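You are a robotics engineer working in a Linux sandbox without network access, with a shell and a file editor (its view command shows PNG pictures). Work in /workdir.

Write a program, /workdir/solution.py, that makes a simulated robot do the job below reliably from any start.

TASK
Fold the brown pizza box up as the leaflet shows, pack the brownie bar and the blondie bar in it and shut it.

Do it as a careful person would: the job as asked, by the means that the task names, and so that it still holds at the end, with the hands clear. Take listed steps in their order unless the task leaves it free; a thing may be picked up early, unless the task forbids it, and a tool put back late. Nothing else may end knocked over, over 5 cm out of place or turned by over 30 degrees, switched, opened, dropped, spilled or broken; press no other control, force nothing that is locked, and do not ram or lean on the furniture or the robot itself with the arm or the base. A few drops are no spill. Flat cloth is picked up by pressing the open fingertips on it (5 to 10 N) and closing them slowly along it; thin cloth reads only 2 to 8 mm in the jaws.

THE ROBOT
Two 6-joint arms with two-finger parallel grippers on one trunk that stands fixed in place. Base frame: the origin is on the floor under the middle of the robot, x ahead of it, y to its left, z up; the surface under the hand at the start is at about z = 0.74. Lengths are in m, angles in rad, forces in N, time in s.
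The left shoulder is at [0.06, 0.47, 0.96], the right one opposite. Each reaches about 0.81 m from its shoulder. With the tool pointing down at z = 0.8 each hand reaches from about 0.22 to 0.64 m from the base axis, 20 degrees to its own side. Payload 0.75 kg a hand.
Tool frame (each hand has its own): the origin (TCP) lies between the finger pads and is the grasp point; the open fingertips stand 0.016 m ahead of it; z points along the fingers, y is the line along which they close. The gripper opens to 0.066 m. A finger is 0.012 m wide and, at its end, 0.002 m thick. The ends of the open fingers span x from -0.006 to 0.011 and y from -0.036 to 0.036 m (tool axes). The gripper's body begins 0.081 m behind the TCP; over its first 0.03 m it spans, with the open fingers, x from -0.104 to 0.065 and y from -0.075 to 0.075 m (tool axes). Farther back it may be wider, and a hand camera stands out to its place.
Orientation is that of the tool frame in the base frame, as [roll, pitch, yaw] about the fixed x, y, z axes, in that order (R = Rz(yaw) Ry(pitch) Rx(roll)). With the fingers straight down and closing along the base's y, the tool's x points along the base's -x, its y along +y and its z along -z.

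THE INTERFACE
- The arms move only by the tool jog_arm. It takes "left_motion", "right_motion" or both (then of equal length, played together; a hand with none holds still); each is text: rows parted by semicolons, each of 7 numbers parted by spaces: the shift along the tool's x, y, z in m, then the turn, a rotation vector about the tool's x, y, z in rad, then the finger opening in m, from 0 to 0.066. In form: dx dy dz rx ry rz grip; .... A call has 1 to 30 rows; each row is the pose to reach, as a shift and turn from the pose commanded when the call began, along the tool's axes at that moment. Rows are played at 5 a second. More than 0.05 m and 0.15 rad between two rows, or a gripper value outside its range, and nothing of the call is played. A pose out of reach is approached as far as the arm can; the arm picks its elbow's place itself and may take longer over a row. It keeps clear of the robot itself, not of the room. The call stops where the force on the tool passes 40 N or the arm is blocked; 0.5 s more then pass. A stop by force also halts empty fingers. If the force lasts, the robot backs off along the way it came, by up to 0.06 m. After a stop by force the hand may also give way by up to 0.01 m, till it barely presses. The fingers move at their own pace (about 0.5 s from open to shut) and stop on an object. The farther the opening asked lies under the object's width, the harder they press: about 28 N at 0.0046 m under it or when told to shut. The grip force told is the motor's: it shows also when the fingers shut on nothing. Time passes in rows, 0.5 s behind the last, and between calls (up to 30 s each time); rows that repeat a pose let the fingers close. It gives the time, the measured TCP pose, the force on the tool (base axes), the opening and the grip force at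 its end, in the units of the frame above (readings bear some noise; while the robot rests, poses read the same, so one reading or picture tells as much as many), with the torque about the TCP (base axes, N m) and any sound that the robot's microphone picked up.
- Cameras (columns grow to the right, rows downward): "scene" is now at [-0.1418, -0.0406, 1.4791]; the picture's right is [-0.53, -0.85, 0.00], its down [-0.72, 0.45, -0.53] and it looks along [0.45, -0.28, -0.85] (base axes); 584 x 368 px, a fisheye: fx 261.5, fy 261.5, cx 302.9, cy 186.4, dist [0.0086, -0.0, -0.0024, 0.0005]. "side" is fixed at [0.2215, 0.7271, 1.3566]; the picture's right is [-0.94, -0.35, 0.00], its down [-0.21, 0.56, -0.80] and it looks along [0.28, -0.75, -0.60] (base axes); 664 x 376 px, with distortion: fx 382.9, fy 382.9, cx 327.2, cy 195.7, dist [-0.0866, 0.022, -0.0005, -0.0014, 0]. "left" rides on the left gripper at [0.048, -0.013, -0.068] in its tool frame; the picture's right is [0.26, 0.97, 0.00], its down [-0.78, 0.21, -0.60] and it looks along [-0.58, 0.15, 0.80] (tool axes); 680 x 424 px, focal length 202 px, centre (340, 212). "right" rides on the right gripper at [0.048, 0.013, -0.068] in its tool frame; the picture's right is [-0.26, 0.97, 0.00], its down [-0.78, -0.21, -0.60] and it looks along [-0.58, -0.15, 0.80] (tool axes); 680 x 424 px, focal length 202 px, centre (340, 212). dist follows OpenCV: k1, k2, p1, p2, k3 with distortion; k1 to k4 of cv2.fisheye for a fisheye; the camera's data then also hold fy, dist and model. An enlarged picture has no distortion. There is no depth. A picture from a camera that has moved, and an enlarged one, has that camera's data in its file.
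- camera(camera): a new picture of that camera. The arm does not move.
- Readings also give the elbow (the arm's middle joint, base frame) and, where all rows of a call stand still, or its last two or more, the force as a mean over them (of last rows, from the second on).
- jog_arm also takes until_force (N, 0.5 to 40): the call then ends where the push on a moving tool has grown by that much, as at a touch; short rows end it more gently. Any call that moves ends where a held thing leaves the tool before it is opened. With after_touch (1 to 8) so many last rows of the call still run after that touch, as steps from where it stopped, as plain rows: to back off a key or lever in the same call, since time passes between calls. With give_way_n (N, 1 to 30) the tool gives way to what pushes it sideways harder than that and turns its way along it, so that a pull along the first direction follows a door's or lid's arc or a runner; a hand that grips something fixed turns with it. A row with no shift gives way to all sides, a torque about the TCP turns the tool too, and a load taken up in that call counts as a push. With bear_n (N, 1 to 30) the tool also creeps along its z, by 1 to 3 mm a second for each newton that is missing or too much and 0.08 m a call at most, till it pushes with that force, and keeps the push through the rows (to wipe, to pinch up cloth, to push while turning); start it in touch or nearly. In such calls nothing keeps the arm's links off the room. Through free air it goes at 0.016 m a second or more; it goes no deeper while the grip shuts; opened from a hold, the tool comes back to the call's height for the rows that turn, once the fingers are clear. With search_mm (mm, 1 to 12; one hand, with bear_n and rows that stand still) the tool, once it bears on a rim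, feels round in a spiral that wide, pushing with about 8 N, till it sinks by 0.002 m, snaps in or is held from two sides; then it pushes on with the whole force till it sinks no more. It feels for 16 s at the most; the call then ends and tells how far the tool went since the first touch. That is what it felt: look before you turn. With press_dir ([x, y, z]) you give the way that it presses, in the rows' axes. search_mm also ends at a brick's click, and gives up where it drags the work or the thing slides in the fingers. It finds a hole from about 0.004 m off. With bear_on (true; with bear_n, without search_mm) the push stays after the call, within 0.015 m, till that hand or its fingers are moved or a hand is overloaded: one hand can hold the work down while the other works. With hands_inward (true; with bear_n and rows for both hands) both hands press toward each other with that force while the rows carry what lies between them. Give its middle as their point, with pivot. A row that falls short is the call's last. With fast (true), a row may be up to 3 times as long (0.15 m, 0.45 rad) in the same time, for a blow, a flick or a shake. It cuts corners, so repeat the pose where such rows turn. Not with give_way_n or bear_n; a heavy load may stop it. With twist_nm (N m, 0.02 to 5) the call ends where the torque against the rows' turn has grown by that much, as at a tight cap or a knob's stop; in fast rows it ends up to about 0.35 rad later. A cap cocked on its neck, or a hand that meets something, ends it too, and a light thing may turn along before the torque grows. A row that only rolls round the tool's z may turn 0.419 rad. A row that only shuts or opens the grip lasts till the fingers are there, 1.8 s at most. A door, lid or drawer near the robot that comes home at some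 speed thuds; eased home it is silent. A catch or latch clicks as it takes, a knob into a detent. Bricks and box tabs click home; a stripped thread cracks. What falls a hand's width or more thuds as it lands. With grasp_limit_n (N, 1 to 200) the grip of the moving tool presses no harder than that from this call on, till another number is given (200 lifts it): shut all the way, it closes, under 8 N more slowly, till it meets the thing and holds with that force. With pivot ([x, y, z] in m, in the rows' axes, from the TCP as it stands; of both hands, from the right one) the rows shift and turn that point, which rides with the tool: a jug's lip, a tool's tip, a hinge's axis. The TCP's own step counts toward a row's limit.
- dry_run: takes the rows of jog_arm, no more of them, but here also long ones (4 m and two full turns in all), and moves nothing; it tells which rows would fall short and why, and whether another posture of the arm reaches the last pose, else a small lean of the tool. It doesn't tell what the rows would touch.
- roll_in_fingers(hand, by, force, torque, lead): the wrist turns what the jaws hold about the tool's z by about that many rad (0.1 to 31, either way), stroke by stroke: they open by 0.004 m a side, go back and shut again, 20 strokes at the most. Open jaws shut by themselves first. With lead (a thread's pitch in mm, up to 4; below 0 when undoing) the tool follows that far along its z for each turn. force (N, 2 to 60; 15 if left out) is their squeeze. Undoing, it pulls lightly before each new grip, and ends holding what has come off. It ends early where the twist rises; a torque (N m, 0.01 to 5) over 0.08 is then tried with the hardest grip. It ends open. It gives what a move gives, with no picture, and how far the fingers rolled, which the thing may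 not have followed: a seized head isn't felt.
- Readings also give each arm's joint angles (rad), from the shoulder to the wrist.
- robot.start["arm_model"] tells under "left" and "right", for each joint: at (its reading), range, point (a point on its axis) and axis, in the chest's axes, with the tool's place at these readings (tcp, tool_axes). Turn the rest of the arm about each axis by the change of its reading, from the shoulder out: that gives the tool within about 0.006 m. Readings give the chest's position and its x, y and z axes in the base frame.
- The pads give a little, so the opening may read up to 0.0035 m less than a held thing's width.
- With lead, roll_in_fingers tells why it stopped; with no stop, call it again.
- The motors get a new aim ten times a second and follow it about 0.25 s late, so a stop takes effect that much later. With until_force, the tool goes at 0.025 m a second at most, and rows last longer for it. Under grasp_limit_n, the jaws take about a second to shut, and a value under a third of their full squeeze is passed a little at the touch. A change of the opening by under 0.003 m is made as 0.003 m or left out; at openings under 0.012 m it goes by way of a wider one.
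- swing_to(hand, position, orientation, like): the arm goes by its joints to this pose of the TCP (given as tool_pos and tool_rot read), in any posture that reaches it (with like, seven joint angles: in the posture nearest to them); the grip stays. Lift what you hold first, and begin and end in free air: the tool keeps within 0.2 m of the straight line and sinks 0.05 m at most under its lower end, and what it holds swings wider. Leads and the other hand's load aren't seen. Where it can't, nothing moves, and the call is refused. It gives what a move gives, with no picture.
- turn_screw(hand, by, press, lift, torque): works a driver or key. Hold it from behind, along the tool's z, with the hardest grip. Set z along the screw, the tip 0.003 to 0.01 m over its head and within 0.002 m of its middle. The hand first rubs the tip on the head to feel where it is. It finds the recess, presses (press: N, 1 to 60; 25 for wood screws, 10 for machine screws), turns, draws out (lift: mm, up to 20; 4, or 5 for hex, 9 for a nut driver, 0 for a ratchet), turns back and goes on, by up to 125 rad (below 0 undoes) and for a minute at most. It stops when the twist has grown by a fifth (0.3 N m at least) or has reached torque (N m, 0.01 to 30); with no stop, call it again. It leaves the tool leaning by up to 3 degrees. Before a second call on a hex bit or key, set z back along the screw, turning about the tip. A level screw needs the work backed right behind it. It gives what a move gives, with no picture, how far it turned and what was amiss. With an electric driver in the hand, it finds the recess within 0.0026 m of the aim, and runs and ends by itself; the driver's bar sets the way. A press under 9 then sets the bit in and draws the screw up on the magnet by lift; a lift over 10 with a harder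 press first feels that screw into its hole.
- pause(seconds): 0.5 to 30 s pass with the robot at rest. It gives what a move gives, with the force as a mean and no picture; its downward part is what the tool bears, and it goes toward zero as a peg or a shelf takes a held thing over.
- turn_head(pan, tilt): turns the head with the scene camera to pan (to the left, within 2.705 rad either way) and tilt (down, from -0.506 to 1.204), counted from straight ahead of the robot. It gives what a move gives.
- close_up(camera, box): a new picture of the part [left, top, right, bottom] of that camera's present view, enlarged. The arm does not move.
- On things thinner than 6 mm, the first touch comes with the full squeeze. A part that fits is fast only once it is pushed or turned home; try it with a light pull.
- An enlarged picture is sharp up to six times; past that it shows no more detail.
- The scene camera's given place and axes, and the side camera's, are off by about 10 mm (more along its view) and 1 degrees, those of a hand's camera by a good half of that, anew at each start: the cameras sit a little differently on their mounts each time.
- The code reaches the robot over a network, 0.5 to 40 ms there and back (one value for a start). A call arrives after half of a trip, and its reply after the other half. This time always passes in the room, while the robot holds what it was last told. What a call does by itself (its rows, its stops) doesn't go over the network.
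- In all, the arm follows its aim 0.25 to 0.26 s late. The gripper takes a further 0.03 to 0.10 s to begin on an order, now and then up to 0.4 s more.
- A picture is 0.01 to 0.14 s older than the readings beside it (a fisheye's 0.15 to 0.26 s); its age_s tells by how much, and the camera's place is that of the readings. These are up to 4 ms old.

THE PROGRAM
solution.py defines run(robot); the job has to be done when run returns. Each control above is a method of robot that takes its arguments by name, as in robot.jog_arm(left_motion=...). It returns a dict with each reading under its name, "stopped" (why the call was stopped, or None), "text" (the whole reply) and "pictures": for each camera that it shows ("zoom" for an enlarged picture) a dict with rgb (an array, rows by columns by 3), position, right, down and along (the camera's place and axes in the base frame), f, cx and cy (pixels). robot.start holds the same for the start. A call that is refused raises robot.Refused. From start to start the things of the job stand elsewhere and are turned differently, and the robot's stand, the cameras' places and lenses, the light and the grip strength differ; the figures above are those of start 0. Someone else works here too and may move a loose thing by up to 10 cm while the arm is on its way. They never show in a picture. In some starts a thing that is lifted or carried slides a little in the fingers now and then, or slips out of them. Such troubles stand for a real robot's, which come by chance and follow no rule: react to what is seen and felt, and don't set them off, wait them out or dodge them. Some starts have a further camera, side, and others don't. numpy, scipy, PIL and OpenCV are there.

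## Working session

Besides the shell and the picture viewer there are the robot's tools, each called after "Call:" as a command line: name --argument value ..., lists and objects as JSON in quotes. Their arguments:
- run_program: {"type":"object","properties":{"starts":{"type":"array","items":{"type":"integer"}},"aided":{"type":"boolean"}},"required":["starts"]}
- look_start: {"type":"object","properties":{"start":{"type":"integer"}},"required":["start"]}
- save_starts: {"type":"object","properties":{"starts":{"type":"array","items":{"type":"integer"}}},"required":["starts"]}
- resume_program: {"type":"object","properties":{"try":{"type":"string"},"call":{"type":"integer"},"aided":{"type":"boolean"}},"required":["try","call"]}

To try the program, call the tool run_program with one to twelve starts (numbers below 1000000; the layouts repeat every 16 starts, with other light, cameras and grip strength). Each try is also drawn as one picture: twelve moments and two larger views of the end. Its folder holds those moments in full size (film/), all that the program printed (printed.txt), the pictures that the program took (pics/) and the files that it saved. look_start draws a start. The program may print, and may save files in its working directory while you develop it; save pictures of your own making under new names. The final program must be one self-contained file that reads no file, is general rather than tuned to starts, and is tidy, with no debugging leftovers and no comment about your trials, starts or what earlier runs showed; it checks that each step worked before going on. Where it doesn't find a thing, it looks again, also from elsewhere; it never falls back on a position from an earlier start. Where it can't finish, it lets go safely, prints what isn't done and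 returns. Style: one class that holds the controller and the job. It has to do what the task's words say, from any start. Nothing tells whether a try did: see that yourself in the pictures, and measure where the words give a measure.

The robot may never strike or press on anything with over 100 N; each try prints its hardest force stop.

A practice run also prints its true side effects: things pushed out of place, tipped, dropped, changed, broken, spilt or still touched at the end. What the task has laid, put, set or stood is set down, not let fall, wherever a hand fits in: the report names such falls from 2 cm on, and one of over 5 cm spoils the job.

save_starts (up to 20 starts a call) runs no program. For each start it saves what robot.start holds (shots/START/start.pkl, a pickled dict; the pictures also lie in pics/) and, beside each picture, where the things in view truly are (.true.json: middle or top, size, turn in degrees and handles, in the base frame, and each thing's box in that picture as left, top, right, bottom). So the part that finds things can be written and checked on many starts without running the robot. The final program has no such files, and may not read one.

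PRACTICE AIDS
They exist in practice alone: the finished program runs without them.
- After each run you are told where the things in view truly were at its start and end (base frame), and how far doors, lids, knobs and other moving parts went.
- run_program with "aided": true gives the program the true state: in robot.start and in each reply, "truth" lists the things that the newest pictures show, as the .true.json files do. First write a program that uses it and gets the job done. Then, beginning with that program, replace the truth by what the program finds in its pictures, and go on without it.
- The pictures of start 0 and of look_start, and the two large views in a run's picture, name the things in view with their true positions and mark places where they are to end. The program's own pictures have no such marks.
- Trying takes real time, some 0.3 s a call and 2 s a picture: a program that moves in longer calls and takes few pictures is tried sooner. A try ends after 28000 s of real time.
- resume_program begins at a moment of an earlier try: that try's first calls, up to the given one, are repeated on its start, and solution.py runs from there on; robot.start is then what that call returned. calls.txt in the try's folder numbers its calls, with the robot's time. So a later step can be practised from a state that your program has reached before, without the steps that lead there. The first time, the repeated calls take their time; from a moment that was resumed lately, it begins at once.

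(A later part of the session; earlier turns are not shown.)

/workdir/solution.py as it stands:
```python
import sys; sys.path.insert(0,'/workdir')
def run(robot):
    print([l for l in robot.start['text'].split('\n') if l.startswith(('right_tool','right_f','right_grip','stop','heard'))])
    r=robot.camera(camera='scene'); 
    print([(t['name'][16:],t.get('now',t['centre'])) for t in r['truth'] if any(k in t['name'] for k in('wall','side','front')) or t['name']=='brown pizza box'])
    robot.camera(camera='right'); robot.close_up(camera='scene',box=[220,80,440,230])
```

```bash
cd /workdir && wc -l job.py && sed -n 1,200p job.py
```

```text
1722 job.py
"""Folds a flat pizza box, packs two bars into it and shuts it.

Lengths are in mm and fold angles in degrees. The box's frame has its origin under the middle of
the floor panel, u across the blank (away from the robot), v toward the lid and z up.
"""
import itertools
import re
from types import SimpleNamespace

import cv2
import numpy as np
from scipy.ndimage import gaussian_filter1d, map_coordinates
from scipy.optimize import least_squares
from scipy.spatial import cKDTree
from scipy.spatial.transform import Rotation

U, V, Z = np.eye(3)
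NONE = np.zeros(3)
TABLE = 740.0

# The arms: joint ranges, and how the soft joints sag, stick and yield.
JOINT_LOW = np.array([-3.05, -1.81, 0.33, -3.05, -1.83, -3.05])
JOINT_HIGH = np.array([3.05, 1.22, 3.1, 3.05, 2.2, 3.05])
JOINT_SAG = np.array([0, 17, 11, 0, 2, 0]) * 1e-3
JOINT_STICK = np.array([6, 14, 8, 5, 5, 6]) * 1e-3
JOINT_STIFFNESS = np.array([75.0, 250, 240, 70, 90, 30])
FLANGE = np.array([[0.0, 0, 1], [0, 1, 0], [-1, 0, 0]])
OPEN = 66.0
TIP = np.array([1.5, 0, 16])
UPRIGHT = np.array([0, 0, 0, 0, 1.5, 0])
HAND = np.array([(x, y * side, z) for x, y, z in ((66, 28, -64), (66, 28, -100), (35, 75, -81), (-104, 22, -81)) for side in (-1, 1)])
# How far ahead and how high the plate that carries the arms reaches.
PLATE = (180, 833)

# The blank: panel -> (parent, outline). The outline's first and last corners lie on its hinge.
CARD = 1.8
PANELS = {
    'floor': (None, [(-91, -94.6), (91, -94.6), (91, 94.6), (-91, 94.6)]),
    'front': ('floor', [(-91, -94.6), (-91, -146.6), (91, -146.6), (91, -94.6)]),
    'top': ('front', [(-88.5, -146.6), (-88.5, -151.3), (88.5, -151.3), (88.5, -146.6)]),
    'inner': ('top', [(-88.5, -151.3), (-85.5, -202.3), (-67, -202.3), (-66, -204.5), (-33, -204.5),
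                      (-32, -202.3), (32, -202.3), (33, -204.5), (66, -204.5), (67, -202.3),
                      (85.5, -202.3), (88.5, -151.3)]),
    'back': ('floor', [(91, 94.6), (91, 146.7), (-91, 146.7), (-91, 94.6)]),
    'lid': ('back', [(87.6, 146.7), (87.6, 329.3), (-87.6, 329.3), (-87.6, 146.7)]),
    'flap': ('lid', [(83.5, 329.3), (71.5, 374.3), (-71.5, 374.3), (-83.5, 329.3)]),
    'far side': ('floor', [(91, -92.1), (143, -92.1), (143, 92.1), (91, 92.1)]),
    'far front ear': ('far side', [(93, -92.1), (93, -152.5), (131.5, -152.5), (141.5, -133), (141.5, -92.1)]),
    'far back ear': ('far side', [(141.5, 92.1), (141.5, 130), (131.5, 149), (93, 149), (93, 92.1)]),
    'far wing': ('lid', [(87.6, 151.5), (96, 153), (106, 159.5), (114, 168), (122, 181), (132.5, 201),
                         (132.5, 307.3), (87.6, 325)]),
}
PANELS.update({name.replace('far', 'near'): (parent.replace('far', 'near'), [(-u, v) for u, v in outline[::-1]])
               for name, (parent, outline) in PANELS.items() if 'far' in name})
NUMBERS = {name: number for number, name in enumerate(PANELS)}
SLOTS = [np.array([(31.5 * k, -89), (68.5 * k, -92.5)]) for k in (-1, 1)]
SIDES = {'near': -1, 'far': 1}

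# Where both arms reach the walls, and the lid, best: x, y and turn.
WALL_WORK = np.array([402.0, 8, 4])
LID_WORK = np.array([415.0, -35, 10])
GAZES = ((0.05, 0.95), (-0.35, 0.95), (0.35, 0.95))
# The way of the finger that swings the lid over: its distance from the hinge, the back wall's and the lid's angle.
# A lid whose crease is already bent is pushed at the hinge, or its wings would strike the back ears.
FRESH_SWING = ((168, 40, 10), (168, 50, 12), (165, 60, 16), (160, 70, 22), (100, 76, 24), (52, 83, 26), (54, 90, 30),
               (56, 91, 36), (60, 91, 45), (64, 91, 51), (68, 91, 57), (72, 90, 64))
BENT_SWING = ((168, 33, 41), (165, 43, 43), (160, 52, 44), (90, 56, 44), (4, 60, 43), (2, 75, 42), (2, 91, 42),
              (20, 91, 45), (30, 91, 51), (45, 91, 57), (60, 90, 64))

# The way of the two fingertips that roll the inner wall over: v and z of the one on it and of the one behind the front wall.
# Once the wall's crease is bent it no longer pulls the front wall up, which the finger behind has to do.
FRESH_ROLL = ((-187, 66, -225, 26), (-148, 76, -182, 38), (-127, 86, -158, 48), (-105, 89, -134, 52), (-85, 88, -114, 48),
              (-73, 83, -108, 44), (-64, 73, -108, 44), (-60, 62, -110, 43), (-60, 53, -112, 42), (-75, 51, -115, 42),
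              (-80, 40, -112, 38))
BENT_ROLL = ((-187, 66, -225, 26), (-150, 72, -183, 32), (-126, 77, -157, 37), (-107, 78, -138, 38), (-89, 79, -120, 40),
             (-77, 77, -108, 41), (-70, 67, -106, 42), (-67, 59, -106, 42), (-67, 52, -107, 42), (-76, 50, -112, 41),
             (-79, 40, -110, 38))
PINCH = ((-79, 30, -108, 29), (-80, 18, -105, 18), (-85, 17, -100, 17))
# How the front wall and the lid may have come to rest.
FRONT_STATES = [dict(zip(('front', 'top', 'inner'), angles)) for angles in (
    (90, 88, 92), (85, 35, 92), (50, 28, 70), (50, 6, 42), (45, 3, 22), (22, 3, 26), (0, 6, 34), (0, 3, 18), (0, 0, 0))]
LOCKED = {**FRONT_STATES[0], **{name: 89.5 for name in PANELS if re.search('front ear|side', name)}}
LID_STATES = [dict(zip(('back', 'lid'), angles)) for angles in (
    (88, 92), (88, 85), (88, 77), (85, 62), (65, 48), (48, 42), (35, 40), (20, 38), (45, 20), (30, 8), (15, 0), (0, 0))]

AJAR_STATES = [dict(zip(('back', 'lid', 'flap'), angles)) for angles in (
    (0, 0, 0), (0, 2, 12), (0, 5, 25), (0, 7, 40), (0, 15, 10), (15, 7, 3), (28, 7, 3), (42, 7, 3))]

BAR = np.array([121.0, 51, 20])
BARS = ('brownie', 'blondie')


class Setback(Exception):
    """A move was stopped or refused, or a step did not work."""


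def sin(degrees):
    return np.sin(np.radians(degrees))


def cos(degrees):
    return np.cos(np.radians(degrees))


def unit(vector):
    return vector / np.linalg.norm(vector, axis=-1, keepdims=True)


def dot(first, second):
    return np.sum(first * second, -1)


def spin(vector):
    """The rotation matrix of a rotation vector."""
    return cv2.Rodrigues(np.asarray(vector, float))[0]


def turn(axis, degrees):
    return spin(axis * np.radians(degrees))


def spin_of(matrix):
    return Rotation.from_matrix(matrix).as_rotvec()


def tool_axes(fingers, closing):
    """The tool's axes with the fingers along one direction, closing as nearly as may be along another."""
    z = unit(np.asarray(fingers, float))
    y = unit(closing - z * (z @ closing))
    return np.column_stack([np.cross(y, z), y, z])


def forward(joints, sign):
    """The TCP, the tool's axes and the TCP's Jacobian (m per rad) of the arm on that side."""
    point, axes, hinges = np.array([60, 470.0 * sign, 960]), np.eye(3), []
    links = ((-sign * Z, NONE), (V, (60, 0, 300)), (V, (300, 0, 0)), (-sign * U, NONE), (V, NONE),
             (-sign * U, (199.7, 0, 0)))
    for angle, (axis, link) in zip(joints - [0, 0, np.pi / 2, 0, 0, 0], links):
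        hinges.append((axes @ axis, point))
        axes = axes @ spin(axis * angle)
        point = point + axes @ link
    directions, places = np.array(hinges).transpose(1, 0, 2)
    return point, axes @ FLANGE, np.cross(directions, point - places).T / 1000


def inverse(point, axes, sign, near):
    """The joint angles, nearest to the given ones, that put the tool there."""
    wrist = point - axes[:, 2] * 199.7 - [60, 470 * sign, 960]
    upper, kink = np.hypot(60, 300), np.arctan2(60, 300)
    reach = np.clip(np.linalg.norm(wrist), 50, upper + 299.99)
    waist = -sign * np.arctan2(wrist[1], wrist[0])
    shoulder = np.arccos(unit(wrist)[2]) - np.arccos((upper ** 2 + reach ** 2 - 9e4) / (2 * upper * reach)) - kink
    elbow = np.pi - np.arccos((upper ** 2 + 9e4 - reach ** 2) / (600 * upper)) + kink
    rest = (spin(-sign * waist * Z) @ spin((shoulder + elbow - np.pi / 2) * V)).T @ axes @ FLANGE.T
    postures = [np.array([waist, shoulder, elbow, -sign * np.arctan2(k * rest[1, 0], -k * rest[2, 0]),
                          k * np.arccos(np.clip(rest[0, 0], -1, 1)), -sign * np.arctan2(k * rest[0, 1], k * rest[0, 2])])
                for k in (1, -1)]
    return min(postures, key=lambda joints: abs(joints - near).sum())


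def project(view, points):
    """Pixel places of points given in the base frame; NaN behind the camera."""
    x, y, z = np.moveaxis((points - view.place) @ view.axes, -1, 0)
    z = np.where(z > 5, z, np.nan)
    x, y = x / z, y / z
    if view.fisheye is not None:
        radius = np.hypot(x, y) + 1e-9
        angle = np.arctan(radius)
        scale = angle * np.polyval([*view.fisheye[::-1], 1], angle ** 2) / radius
        x, y = x * scale, y * scale
    return np.stack([x, y], -1) * view.focal + view.centre


def moved(view, shift, rotation):
    """A view with its camera shifted and turned."""
    return SimpleNamespace(**{**vars(view), 'place': view.place + shift, 'axes': rotation @ view.axes})


def is_robot(red, blue):
    """Whether pixels are as dark or as grey as the robot."""
    return (red < 0.25) | (red < 0.55) & (red < 1.15 * blue)


def sample(image, pixels):
    """A picture's values at rows of pixel places; 0 outside it."""
    places = np.float32(np.clip(np.nan_to_num(pixels, nan=-9.0), -9, 9999) - 0.5).reshape(len(pixels), -1, 2)
    return cv2.remap(np.float32(image), places, None, cv2.INTER_LINEAR).reshape(pixels.shape[:-1] + image.shape[2:])


def hinge_of(name):
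    """A point on a panel's hinge and the hinge's direction, in the flat blank."""
    first, last = (np.array([*PANELS[name][1][k], CARD / 2]) for k in (0, -1))
    return first, unit(first - last)


def carried_by(name):
    """The numbers of a panel and of all that hang on it."""
    children = [child for child, (parent, _) in PANELS.items() if parent == name]
    return [NUMBERS[name], *itertools.chain(*map(carried_by, children))]
```

```bash
cd /workdir && cp final_v2.py solution.py && grep -n "    def " job.py
```

```text
286:    def __init__(self, robot):
303:    def new_arm(self, name, sign):
308:    def restart(self, arm):
313:    def other(self, arm):
316:    def call(self, control, **arguments):
326:    def joints(self, arm):
332:    def opening(self, arm):
335:    def box_frame(self, box=None):
339:    def pose(self, arm, tip=NONE, joints=None):
345:    def solve(self, arm, point, axes, near=None):
347:        def misses(joints):
362:    def queue(self, arm, joints, grip, force):
373:    def line(self, arm, point=None, axes=None, tip=TIP, grip=None, force=NONE, step=20.0, rows=1):
387:    def swing(self, arm, point, axes, tip=TIP, grip=None):
398:    def motion(self, arm, count):
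408:    def rejoin(self, arm, command):
413:    def play(self, **options):
439:    def settle(self, *arms, tries=2):
441:        def miss(arm, goal):
457:    def facing(self, arm, fingers, closing):
462:    def homeward(self, arm):
467:    def within_reach(self, arm, point, axes):
476:    def rise(self, arm, height):
482:    def skyline(self, first, last, angles):
488:    def travel(self, arm, point, axes, tip=TIP, grip=None, height=90):
497:    def park(self, *arms):
504:    def stand_by(self, arm):
509:    def limit_grip(self, arm, newtons):
514:    def withdraw(self):
535:    def camera_pose(self, arm, joints, offsets, mount):
541:    def camera_mount(self, arm, mount):
546:    def view(self, picture, camera, slack):
560:    def hand_view(self, arm):
566:    def scene_view(self, picture):
569:    def box_view(self):
576:    def match_edges(self, view, poses, reach):
610:        def slope(profile, width):
622:    def cover(self, view, poses):
630:    def fit(self, views, box, angles, slack, folds, reaches):
632:        def state():
637:        def slopes(edges, number):
638:            def turning(centre, axis):
669:    def from_above(self, view, height, centre, span, cell):
677:    def best_cover(self, top, evidence, shape, radius, yaws):
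690:    def find_box(self, view, turns, state):
700:    def find_bar(self, view, name, centre, span, cell):
702:        def shape(places):
715:    def finger_outline(self):
728:    def find_fingers(self, arm, views):
733:        def outline(mount, shifts=NONE):
750:            def misses(mount):
760:    def adjust(self, sights, fingers):
762:        def misses(values):
780:    def scene_views(self):
789:    def survey(self, turns, states=({},)):
799:    def tour(self, arm):
812:    def sight(self, view, tilts):
821:    def calibrate(self):
844:    def interpret(self, views, choices, slack):
846:        def worth(fit):
850:        def best_of(states, box, angles, reaches):
864:    def update(self, views, choices, slack):
874:    def locate(self, arm, *choices):
881:    def hover(self, arm, point, axes, tip=TIP, grip=None, choices=()):
887:    def look(self, *choices):
901:    def find_anew(self, *choices):
906:    def on_panel(self, name, spot, angles=None):
913:    def hold(self, arm, u, v, lean, force=25, closing=U):
926:    def carry(self, arms, goal, pull):
945:    def drag(self, goal, leeway=20):
969:    def let_go(self, arm, height=90):
973:    def hook(self, arm, inward, lean):
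982:    def catch(self, arm, edge, inward, corner, push):
1000:    def pry(self, arm, states, edge, inward, radius, lean):
1034:    def bend(self, name, goal, peak, stroke):
1045:    def pry_side(self, name):
1052:    def crease_side(self, name, peak):
1062:        def wall(angle, radius=38):
1081:    def raise_sides(self):
1089:    def pinch_fold(self, arm, name, spot, fingers, camera, peak, seconds=4):
1091:        def grasp(angle, back=0):
1115:    def fold_ear(self, name, peak):
1129:    def fold_front_ears(self):
1134:    def raise_front(self):
1158:    def astride(self, upper, lower):
1163:    def roll_inner_wall(self):
1167:        def pose(step):
1170:        def sinks(steps, level):
1204:    def press_tabs(self):
1224:    def lock_front(self):
1226:        def latched():
1241:    def fold_back_ears(self):
1246:    def clamp(self, u, force):
1255:    def unclamp(self):
1260:    def firm_front(self):
1273:    def pry_lid(self):
1296:    def raise_back(self):
1300:        def grasp(back, away=0):
1331:    def raise_lid(self):
1340:    def hold_floor(self):
1345:    def fold_wing(self, name, peak):
1359:    def fold_flap(self, name, peak):
1363:    def fold_lid(self):
1372:    def in_box(self, place):
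1377:    def spot_bar(self, name):
1384:    def box_distance(self, places, boxes):
1392:    def bare_table(self, top):
1399:    def free_places(self, place, boxes):
1413:    def comfortable(self, arm, point, axes):
1422:    def plan_move(self, place, goals, steepest):
1437:    def holds_bar(self, arm):
1440:    def pick_bar(self, name, place, planner):
1471:    def grip_bar(self, arm, place, grasp):
1490:    def release(self, arm, grip):
1496:    def move_bar(self, name, place, planner):
1521:    def clear_table(self):
1523:        def planner(start):
1539:    def lies_inside(self, place):
1543:    def plan_packing(self, place, slots):
1549:    def pack_bar(self, name, slots):
1561:    def pack(self):
1573:    def behind_lid(self, along, back, lid):
1577:    def swing_lid(self):
1609:    def straddle(self, lid, flap, above=0):
1614:    def tuck_flap(self):
1652:    def shut(self):
1666:    def prepare(self):
1677:    def stages(self):
1679:        def either(part, high):
1693:    def persist(self, step, unknowns):
1708:    def run(self, first=0):
```

```bash
cd /workdir && sed -n 283,534p job.py
```

```text
class PizzaBoxPacker:
    """Drives both arms through the whole job."""

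    def __init__(self, robot):
        self.robot = robot
        self.reading = robot.start
        self.box = WALL_WORK
        self.angles = {name: 0.0 for name in PANELS if name != 'floor'}
        self.locked = False
        self.clicks = 0
        self.passes = 0
        self.carrier = None
        self.packed = {}
        self.tints = {'left': [], 'right': [], 'scene': []}
        self.scene_error = NONE, np.eye(3)
        self.overview = None
        self.left, self.right = self.arms = [self.new_arm('left', 1), self.new_arm('right', -1)]

    # ------------------------------------------------------------------ arms

    def new_arm(self, name, sign):
        arm = SimpleNamespace(name=name, sign=sign, offsets=np.zeros(6), mount=np.zeros(6), grip=OPEN)
        self.restart(arm)
        return arm

    def restart(self, arm):
        """Drops an arm's queued rows and plans on from where it stands."""
        arm.aim, arm.rows, arm.force, arm.way = self.joints(arm), [], NONE, np.zeros(6)
        arm.sent = arm.aim - JOINT_SAG

    def other(self, arm):
        return self.left if arm is self.right else self.right

    def call(self, control, **arguments):
        try:
            reply = getattr(self.robot, control)(**arguments)
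        except self.robot.Refused as refusal:
            raise Setback(refusal) from refusal
        if 'left_tool_pos' in reply:
            self.reading = reply
        self.clicks += reply['text'].count('click')
        return reply

    def joints(self, arm):
        """The joint angles as read, refined by the finer reading of the tool's pose."""
        axes = Rotation.from_euler('xyz', self.reading[arm.name + '_tool_rot']).as_matrix()
        coarse = np.delete(self.reading[arm.name + '_joint angles'], 2)
        return inverse(1000 * np.array(self.reading[arm.name + '_tool_pos']), axes, arm.sign, coarse)

    def opening(self, arm):
        return 1000 * self.reading[arm.name + '_grip_width']

    def box_frame(self, box=None):
        x, y, yaw = self.box if box is None else box
        return np.array([x, y, TABLE]), turn(Z, yaw)

    def pose(self, arm, tip=NONE, joints=None):
        """Where a point of the tool is, and the tool's axes, in the box's frame."""
        point, axes, _ = forward((self.joints(arm) if joints is None else joints) + arm.offsets, arm.sign)
        origin, frame = self.box_frame()
        return (point + axes @ tip - origin) @ frame, frame.T @ axes

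    def solve(self, arm, point, axes, near=None):
        """The joint angles for a pose of the TCP. At the end of its reach the tool leans a little."""
        def misses(joints):
            place, turned, _ = forward(joints + arm.offsets, arm.sign)
            return np.append(place - point + (turned - axes) @ TIP, 30 * spin_of(axes.T @ turned))

        origin, frame = self.box_frame()
        point, axes = origin + frame @ point, frame @ axes
        joints = inverse(point, axes, arm.sign, (arm.aim if near is None else near) + arm.offsets) - arm.offsets
        if (joints < JOINT_LOW).any() or (joints > JOINT_HIGH).any():
            joints = least_squares(misses, np.clip(joints, JOINT_LOW + 0.01, JOINT_HIGH - 0.01),
                                   bounds=(JOINT_LOW, JOINT_HIGH), ftol=1e-4).x
            self.note_lean(arm, misses(joints))
            if np.linalg.norm(misses(joints)) > 9:
                raise Setback('a pose is out of reach')
        return joints

    def queue(self, arm, joints, grip, force):
        """Adds a row. Its command leads the joints by what makes up for their sag and friction and adds a push."""
        arm.way = np.clip(arm.way + (joints - arm.aim) / 0.002, -1, 1)
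        arm.aim, arm.grip, arm.force = joints, grip, force
        torque = forward(joints, arm.sign)[2].T @ self.box_frame()[1] @ force
        last = arm.rows[-1][0] if arm.rows else arm.sent
        command = joints - JOINT_SAG + JOINT_STICK * arm.way + torque / JOINT_STIFFNESS
        (start, start_axes, _), (end, end_axes, _) = forward(last, arm.sign), forward(command, arm.sign)
        rows = 1 + int(max(np.linalg.norm(end - start) / 44, np.linalg.norm(spin_of(start_axes.T @ end_axes)) / 0.146))
        arm.rows += [(row, grip, command - joints) for row in np.linspace(last, command, rows + 1)[1:]]

    def line(self, arm, point=None, axes=None, tip=TIP, grip=None, force=NONE, step=20.0, rows=1):
        """Queues a straight move of a point of the tool; what is left out stays as it is."""
        start, start_axes = self.pose(arm, tip, arm.aim)
        start_grip, start_force = arm.grip, arm.force
        shift = NONE if point is None else point - start
        twist = NONE if axes is None else spin_of(start_axes.T @ axes)
        widen = 0 if grip is None else grip - start_grip
        rows = int(np.ceil(max(rows, np.linalg.norm(shift) / step, np.linalg.norm(twist) / 0.12,
                               np.linalg.norm(force - start_force) / 4)))
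        for part in np.arange(1, rows + 1) / rows:
            now = start_axes @ spin(twist * part)
            self.queue(arm, self.solve(arm, start + shift * part - now @ tip, now), start_grip + widen * part,
                       start_force + (force - start_force) * part)

    def swing(self, arm, point, axes, tip=TIP, grip=None):
        """Queues a move by the joints through free air."""
        start = arm.aim
        goal = self.solve(arm, point - axes @ tip, axes, near=UPRIGHT)
        places = [forward(start + (goal - start) * part, arm.sign) for part in np.linspace(0, 1, 6)]
        effort = max(max(np.linalg.norm(b[0] - a[0]) / 28, np.linalg.norm(spin_of(a[1].T @ b[1])) / 0.115)
                     for a, b in zip(places, places[1:]))
        rows = int(5 * effort) + 1
        for part in np.arange(1, rows + 1) / rows:
            self.queue(arm, start + (goal - start) * part, arm.grip if grip is None else grip, NONE)

    def motion(self, arm, count):
        """So many of an arm's queued rows as text for jog_arm."""
        start, start_axes, _ = forward(arm.sent, arm.sign)
        texts = []
        for joints, grip, _ in (arm.rows + arm.rows[-1:] * count)[:count]:
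            point, axes, _ = forward(joints, arm.sign)
            row = (*(point - start) @ start_axes / 1000, *spin_of(start_axes.T @ axes), np.clip(grip, 0, OPEN) / 1000)
            texts.append(' '.join(f'{value:.6f}' for value in row))
        return '; '.join(texts)

    def rejoin(self, arm, command):
        """Takes up an arm's remaining rows from another command than the planned one."""
        arm.sent = command
        arm.rows[:0] = [((command + joints) / 2, grip, lead) for joints, grip, lead in arm.rows[:1]]

    def play(self, **options):
        """Plays the queued rows of both arms together. A call ends early where the jaws lose something or an
        arm falls short; the rows then go on from there."""
        shortfalls = 0
        while moving := [arm for arm in self.arms if arm.rows]:
            count = min(30, max(len(arm.rows) for arm in moving))
            reply = self.call('jog_arm', **{arm.name + '_motion': self.motion(arm, count) for arm in moving}, **options)
            if lost := re.search(r'row (\d+).*held thing', reply['stopped'] or ''):
                for arm in self.arms:
                    arm.rows = arm.rows[int(lost[1]) - 1:] or arm.rows[-1:] or [(arm.sent, arm.grip, arm.sent - arm.aim)]
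                    self.rejoin(arm, self.joints(arm) - JOINT_SAG)
            elif reply['stopped']:
                for arm in self.arms:
                    self.restart(arm)
                raise Setback(reply['stopped'])
            else:
                short = dict(re.findall(r'(left|right) hand out of reach.*?row (\d+)', reply['text']))
                played = min([count, *map(int, short.values())])
                for arm in moving:
                    (arm.sent, _, lead), arm.rows = arm.rows[:played][-1], arm.rows[played:]
                    if arm.name in short:
                        self.rejoin(arm, self.joints(arm) + lead)
                        shortfalls += 1
                if shortfalls > 5:
                    raise Setback('an arm cannot go its way')

    def settle(self, *arms, tries=2):
        """Plays the rows, which end in free air, and corrects what the arms fell short by."""
        def miss(arm, goal):
            return np.linalg.norm(self.pose(arm, TIP)[0] - self.pose(arm, TIP, goal)[0])

        pending = [(arm, arm.aim) for arm in arms]
        for _ in range(tries):
            for arm, goal in pending:
                self.queue(arm, goal, arm.grip, NONE)
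            self.play()
            for arm, goal in pending:
                reached = self.joints(arm)
                arm.sent, arm.aim = arm.sent + reached - goal, reached
                self.note_miss(arm, miss(arm, goal))
            pending = [(arm, goal) for arm, goal in pending if miss(arm, goal) > 1.5]
        if any(miss(arm, goal) > 40 for arm, goal in pending):
            raise Setback('an arm is off its course')

    def facing(self, arm, fingers, closing):
        """Tool axes with the jaws along that line and the camera on the shoulder's side."""
        axes = tool_axes(fingers, closing)
        return axes if axes[:, 0] @ self.homeward(arm) > 0 else axes @ turn(Z, 180)

    def homeward(self, arm):
        """The level direction from the box to an arm's shoulder, in the box's frame."""
        origin, frame = self.box_frame()
        return unit((np.array([60, 470 * arm.sign, TABLE]) - origin) @ frame)

    def within_reach(self, arm, point, axes):
        """A place for the fingertips, drawn toward the shoulder as far as it takes to keep the elbow bent."""
        origin, frame = self.box_frame()
        for step in range(0, 200, 5):
            place = point + step * self.homeward(arm)
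            if inverse(origin + frame @ (place - axes @ TIP), frame @ axes, arm.sign, UPRIGHT)[2] > 0.48:
                break
        return place

    def rise(self, arm, height):
        point, axes = self.pose(arm, TIP, arm.aim)
        for level in np.linspace(point[2], height, 1 + max(0, int(np.ceil((height - point[2]) / 40))))[1:]:
            above = np.array([*point[:2], level])
            self.line(arm, self.within_reach(arm, above, axes) if level > 70 else above)

    def skyline(self, first, last, angles):
        """How high the box, so folded, stands near the way between two points."""
        points = edge_points(panel_poses(NONE, angles))
        gaps = np.linalg.norm(points[:, None, :2] - np.linspace(first, last, 12)[:, :2], axis=2).min(1)
        return np.max(points[gaps < 70, 2], initial=TABLE) - TABLE

    def travel(self, arm, point, axes, tip=TIP, grip=None, height=90):
        """Queues a move up, over the box and down to a pose."""
        if height >= 90:
            height = max(height, self.skyline(self.pose(arm, TIP, arm.aim)[0], point, self.angles) + 35)
        self.rise(arm, height)
        above = point + Z * max(0, height - point[2]) + axes @ (TIP - tip)
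        self.swing(arm, self.within_reach(arm, above, axes), axes, grip=grip)
        self.line(arm, point, axes, tip)

    def park(self, *arms):
        origin, frame = self.box_frame()
        for arm in arms:
            point = (np.array([320, 330 * arm.sign, TABLE + 260]) - origin) @ frame
            self.travel(arm, point, frame.T @ tool_axes(-Z, V), grip=OPEN, height=130)
        self.play()

    def stand_by(self, arm):
        """Takes a hand up and back toward its shoulder, out of the other's way."""
        self.travel(arm, np.array([20, 200 * arm.sign, 140.0]), self.facing(arm, -Z - 0.15 * self.homeward(arm), U))
        self.play()

    def limit_grip(self, arm, newtons):
        self.play()
        self.line(arm)
        self.play(grasp_limit_n=newtons)

    def withdraw(self):
        """Lets go of whatever the hands touch, setting a held bar down first, and parks them."""
        arms = sorted(self.arms, key=lambda arm: -arm.force[2])
        for arm in arms:
            arm.rows, arm.aim, arm.force = [], self.joints(arm), NONE
            arm.grip = 0 if self.holds_bar(arm) else self.opening(arm)
        for arm in arms:
            self.line(arm, rows=2)
            point, axes = self.pose(arm, TIP)
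            if self.holds_bar(arm):
                point[2] = 10
                self.line(arm, point, step=6)
            if point[2] < 200:
                self.line(arm, grip=min(self.opening(arm) + 25, OPEN), rows=4)
                self.line(arm, self.within_reach(arm, point - 55 * axes[:, 2], axes), step=12)
            self.limit_grip(arm, 200)
        self.carrier = None
        self.park(*self.arms)

    # ---------------------------------------------------------------- seeing
```

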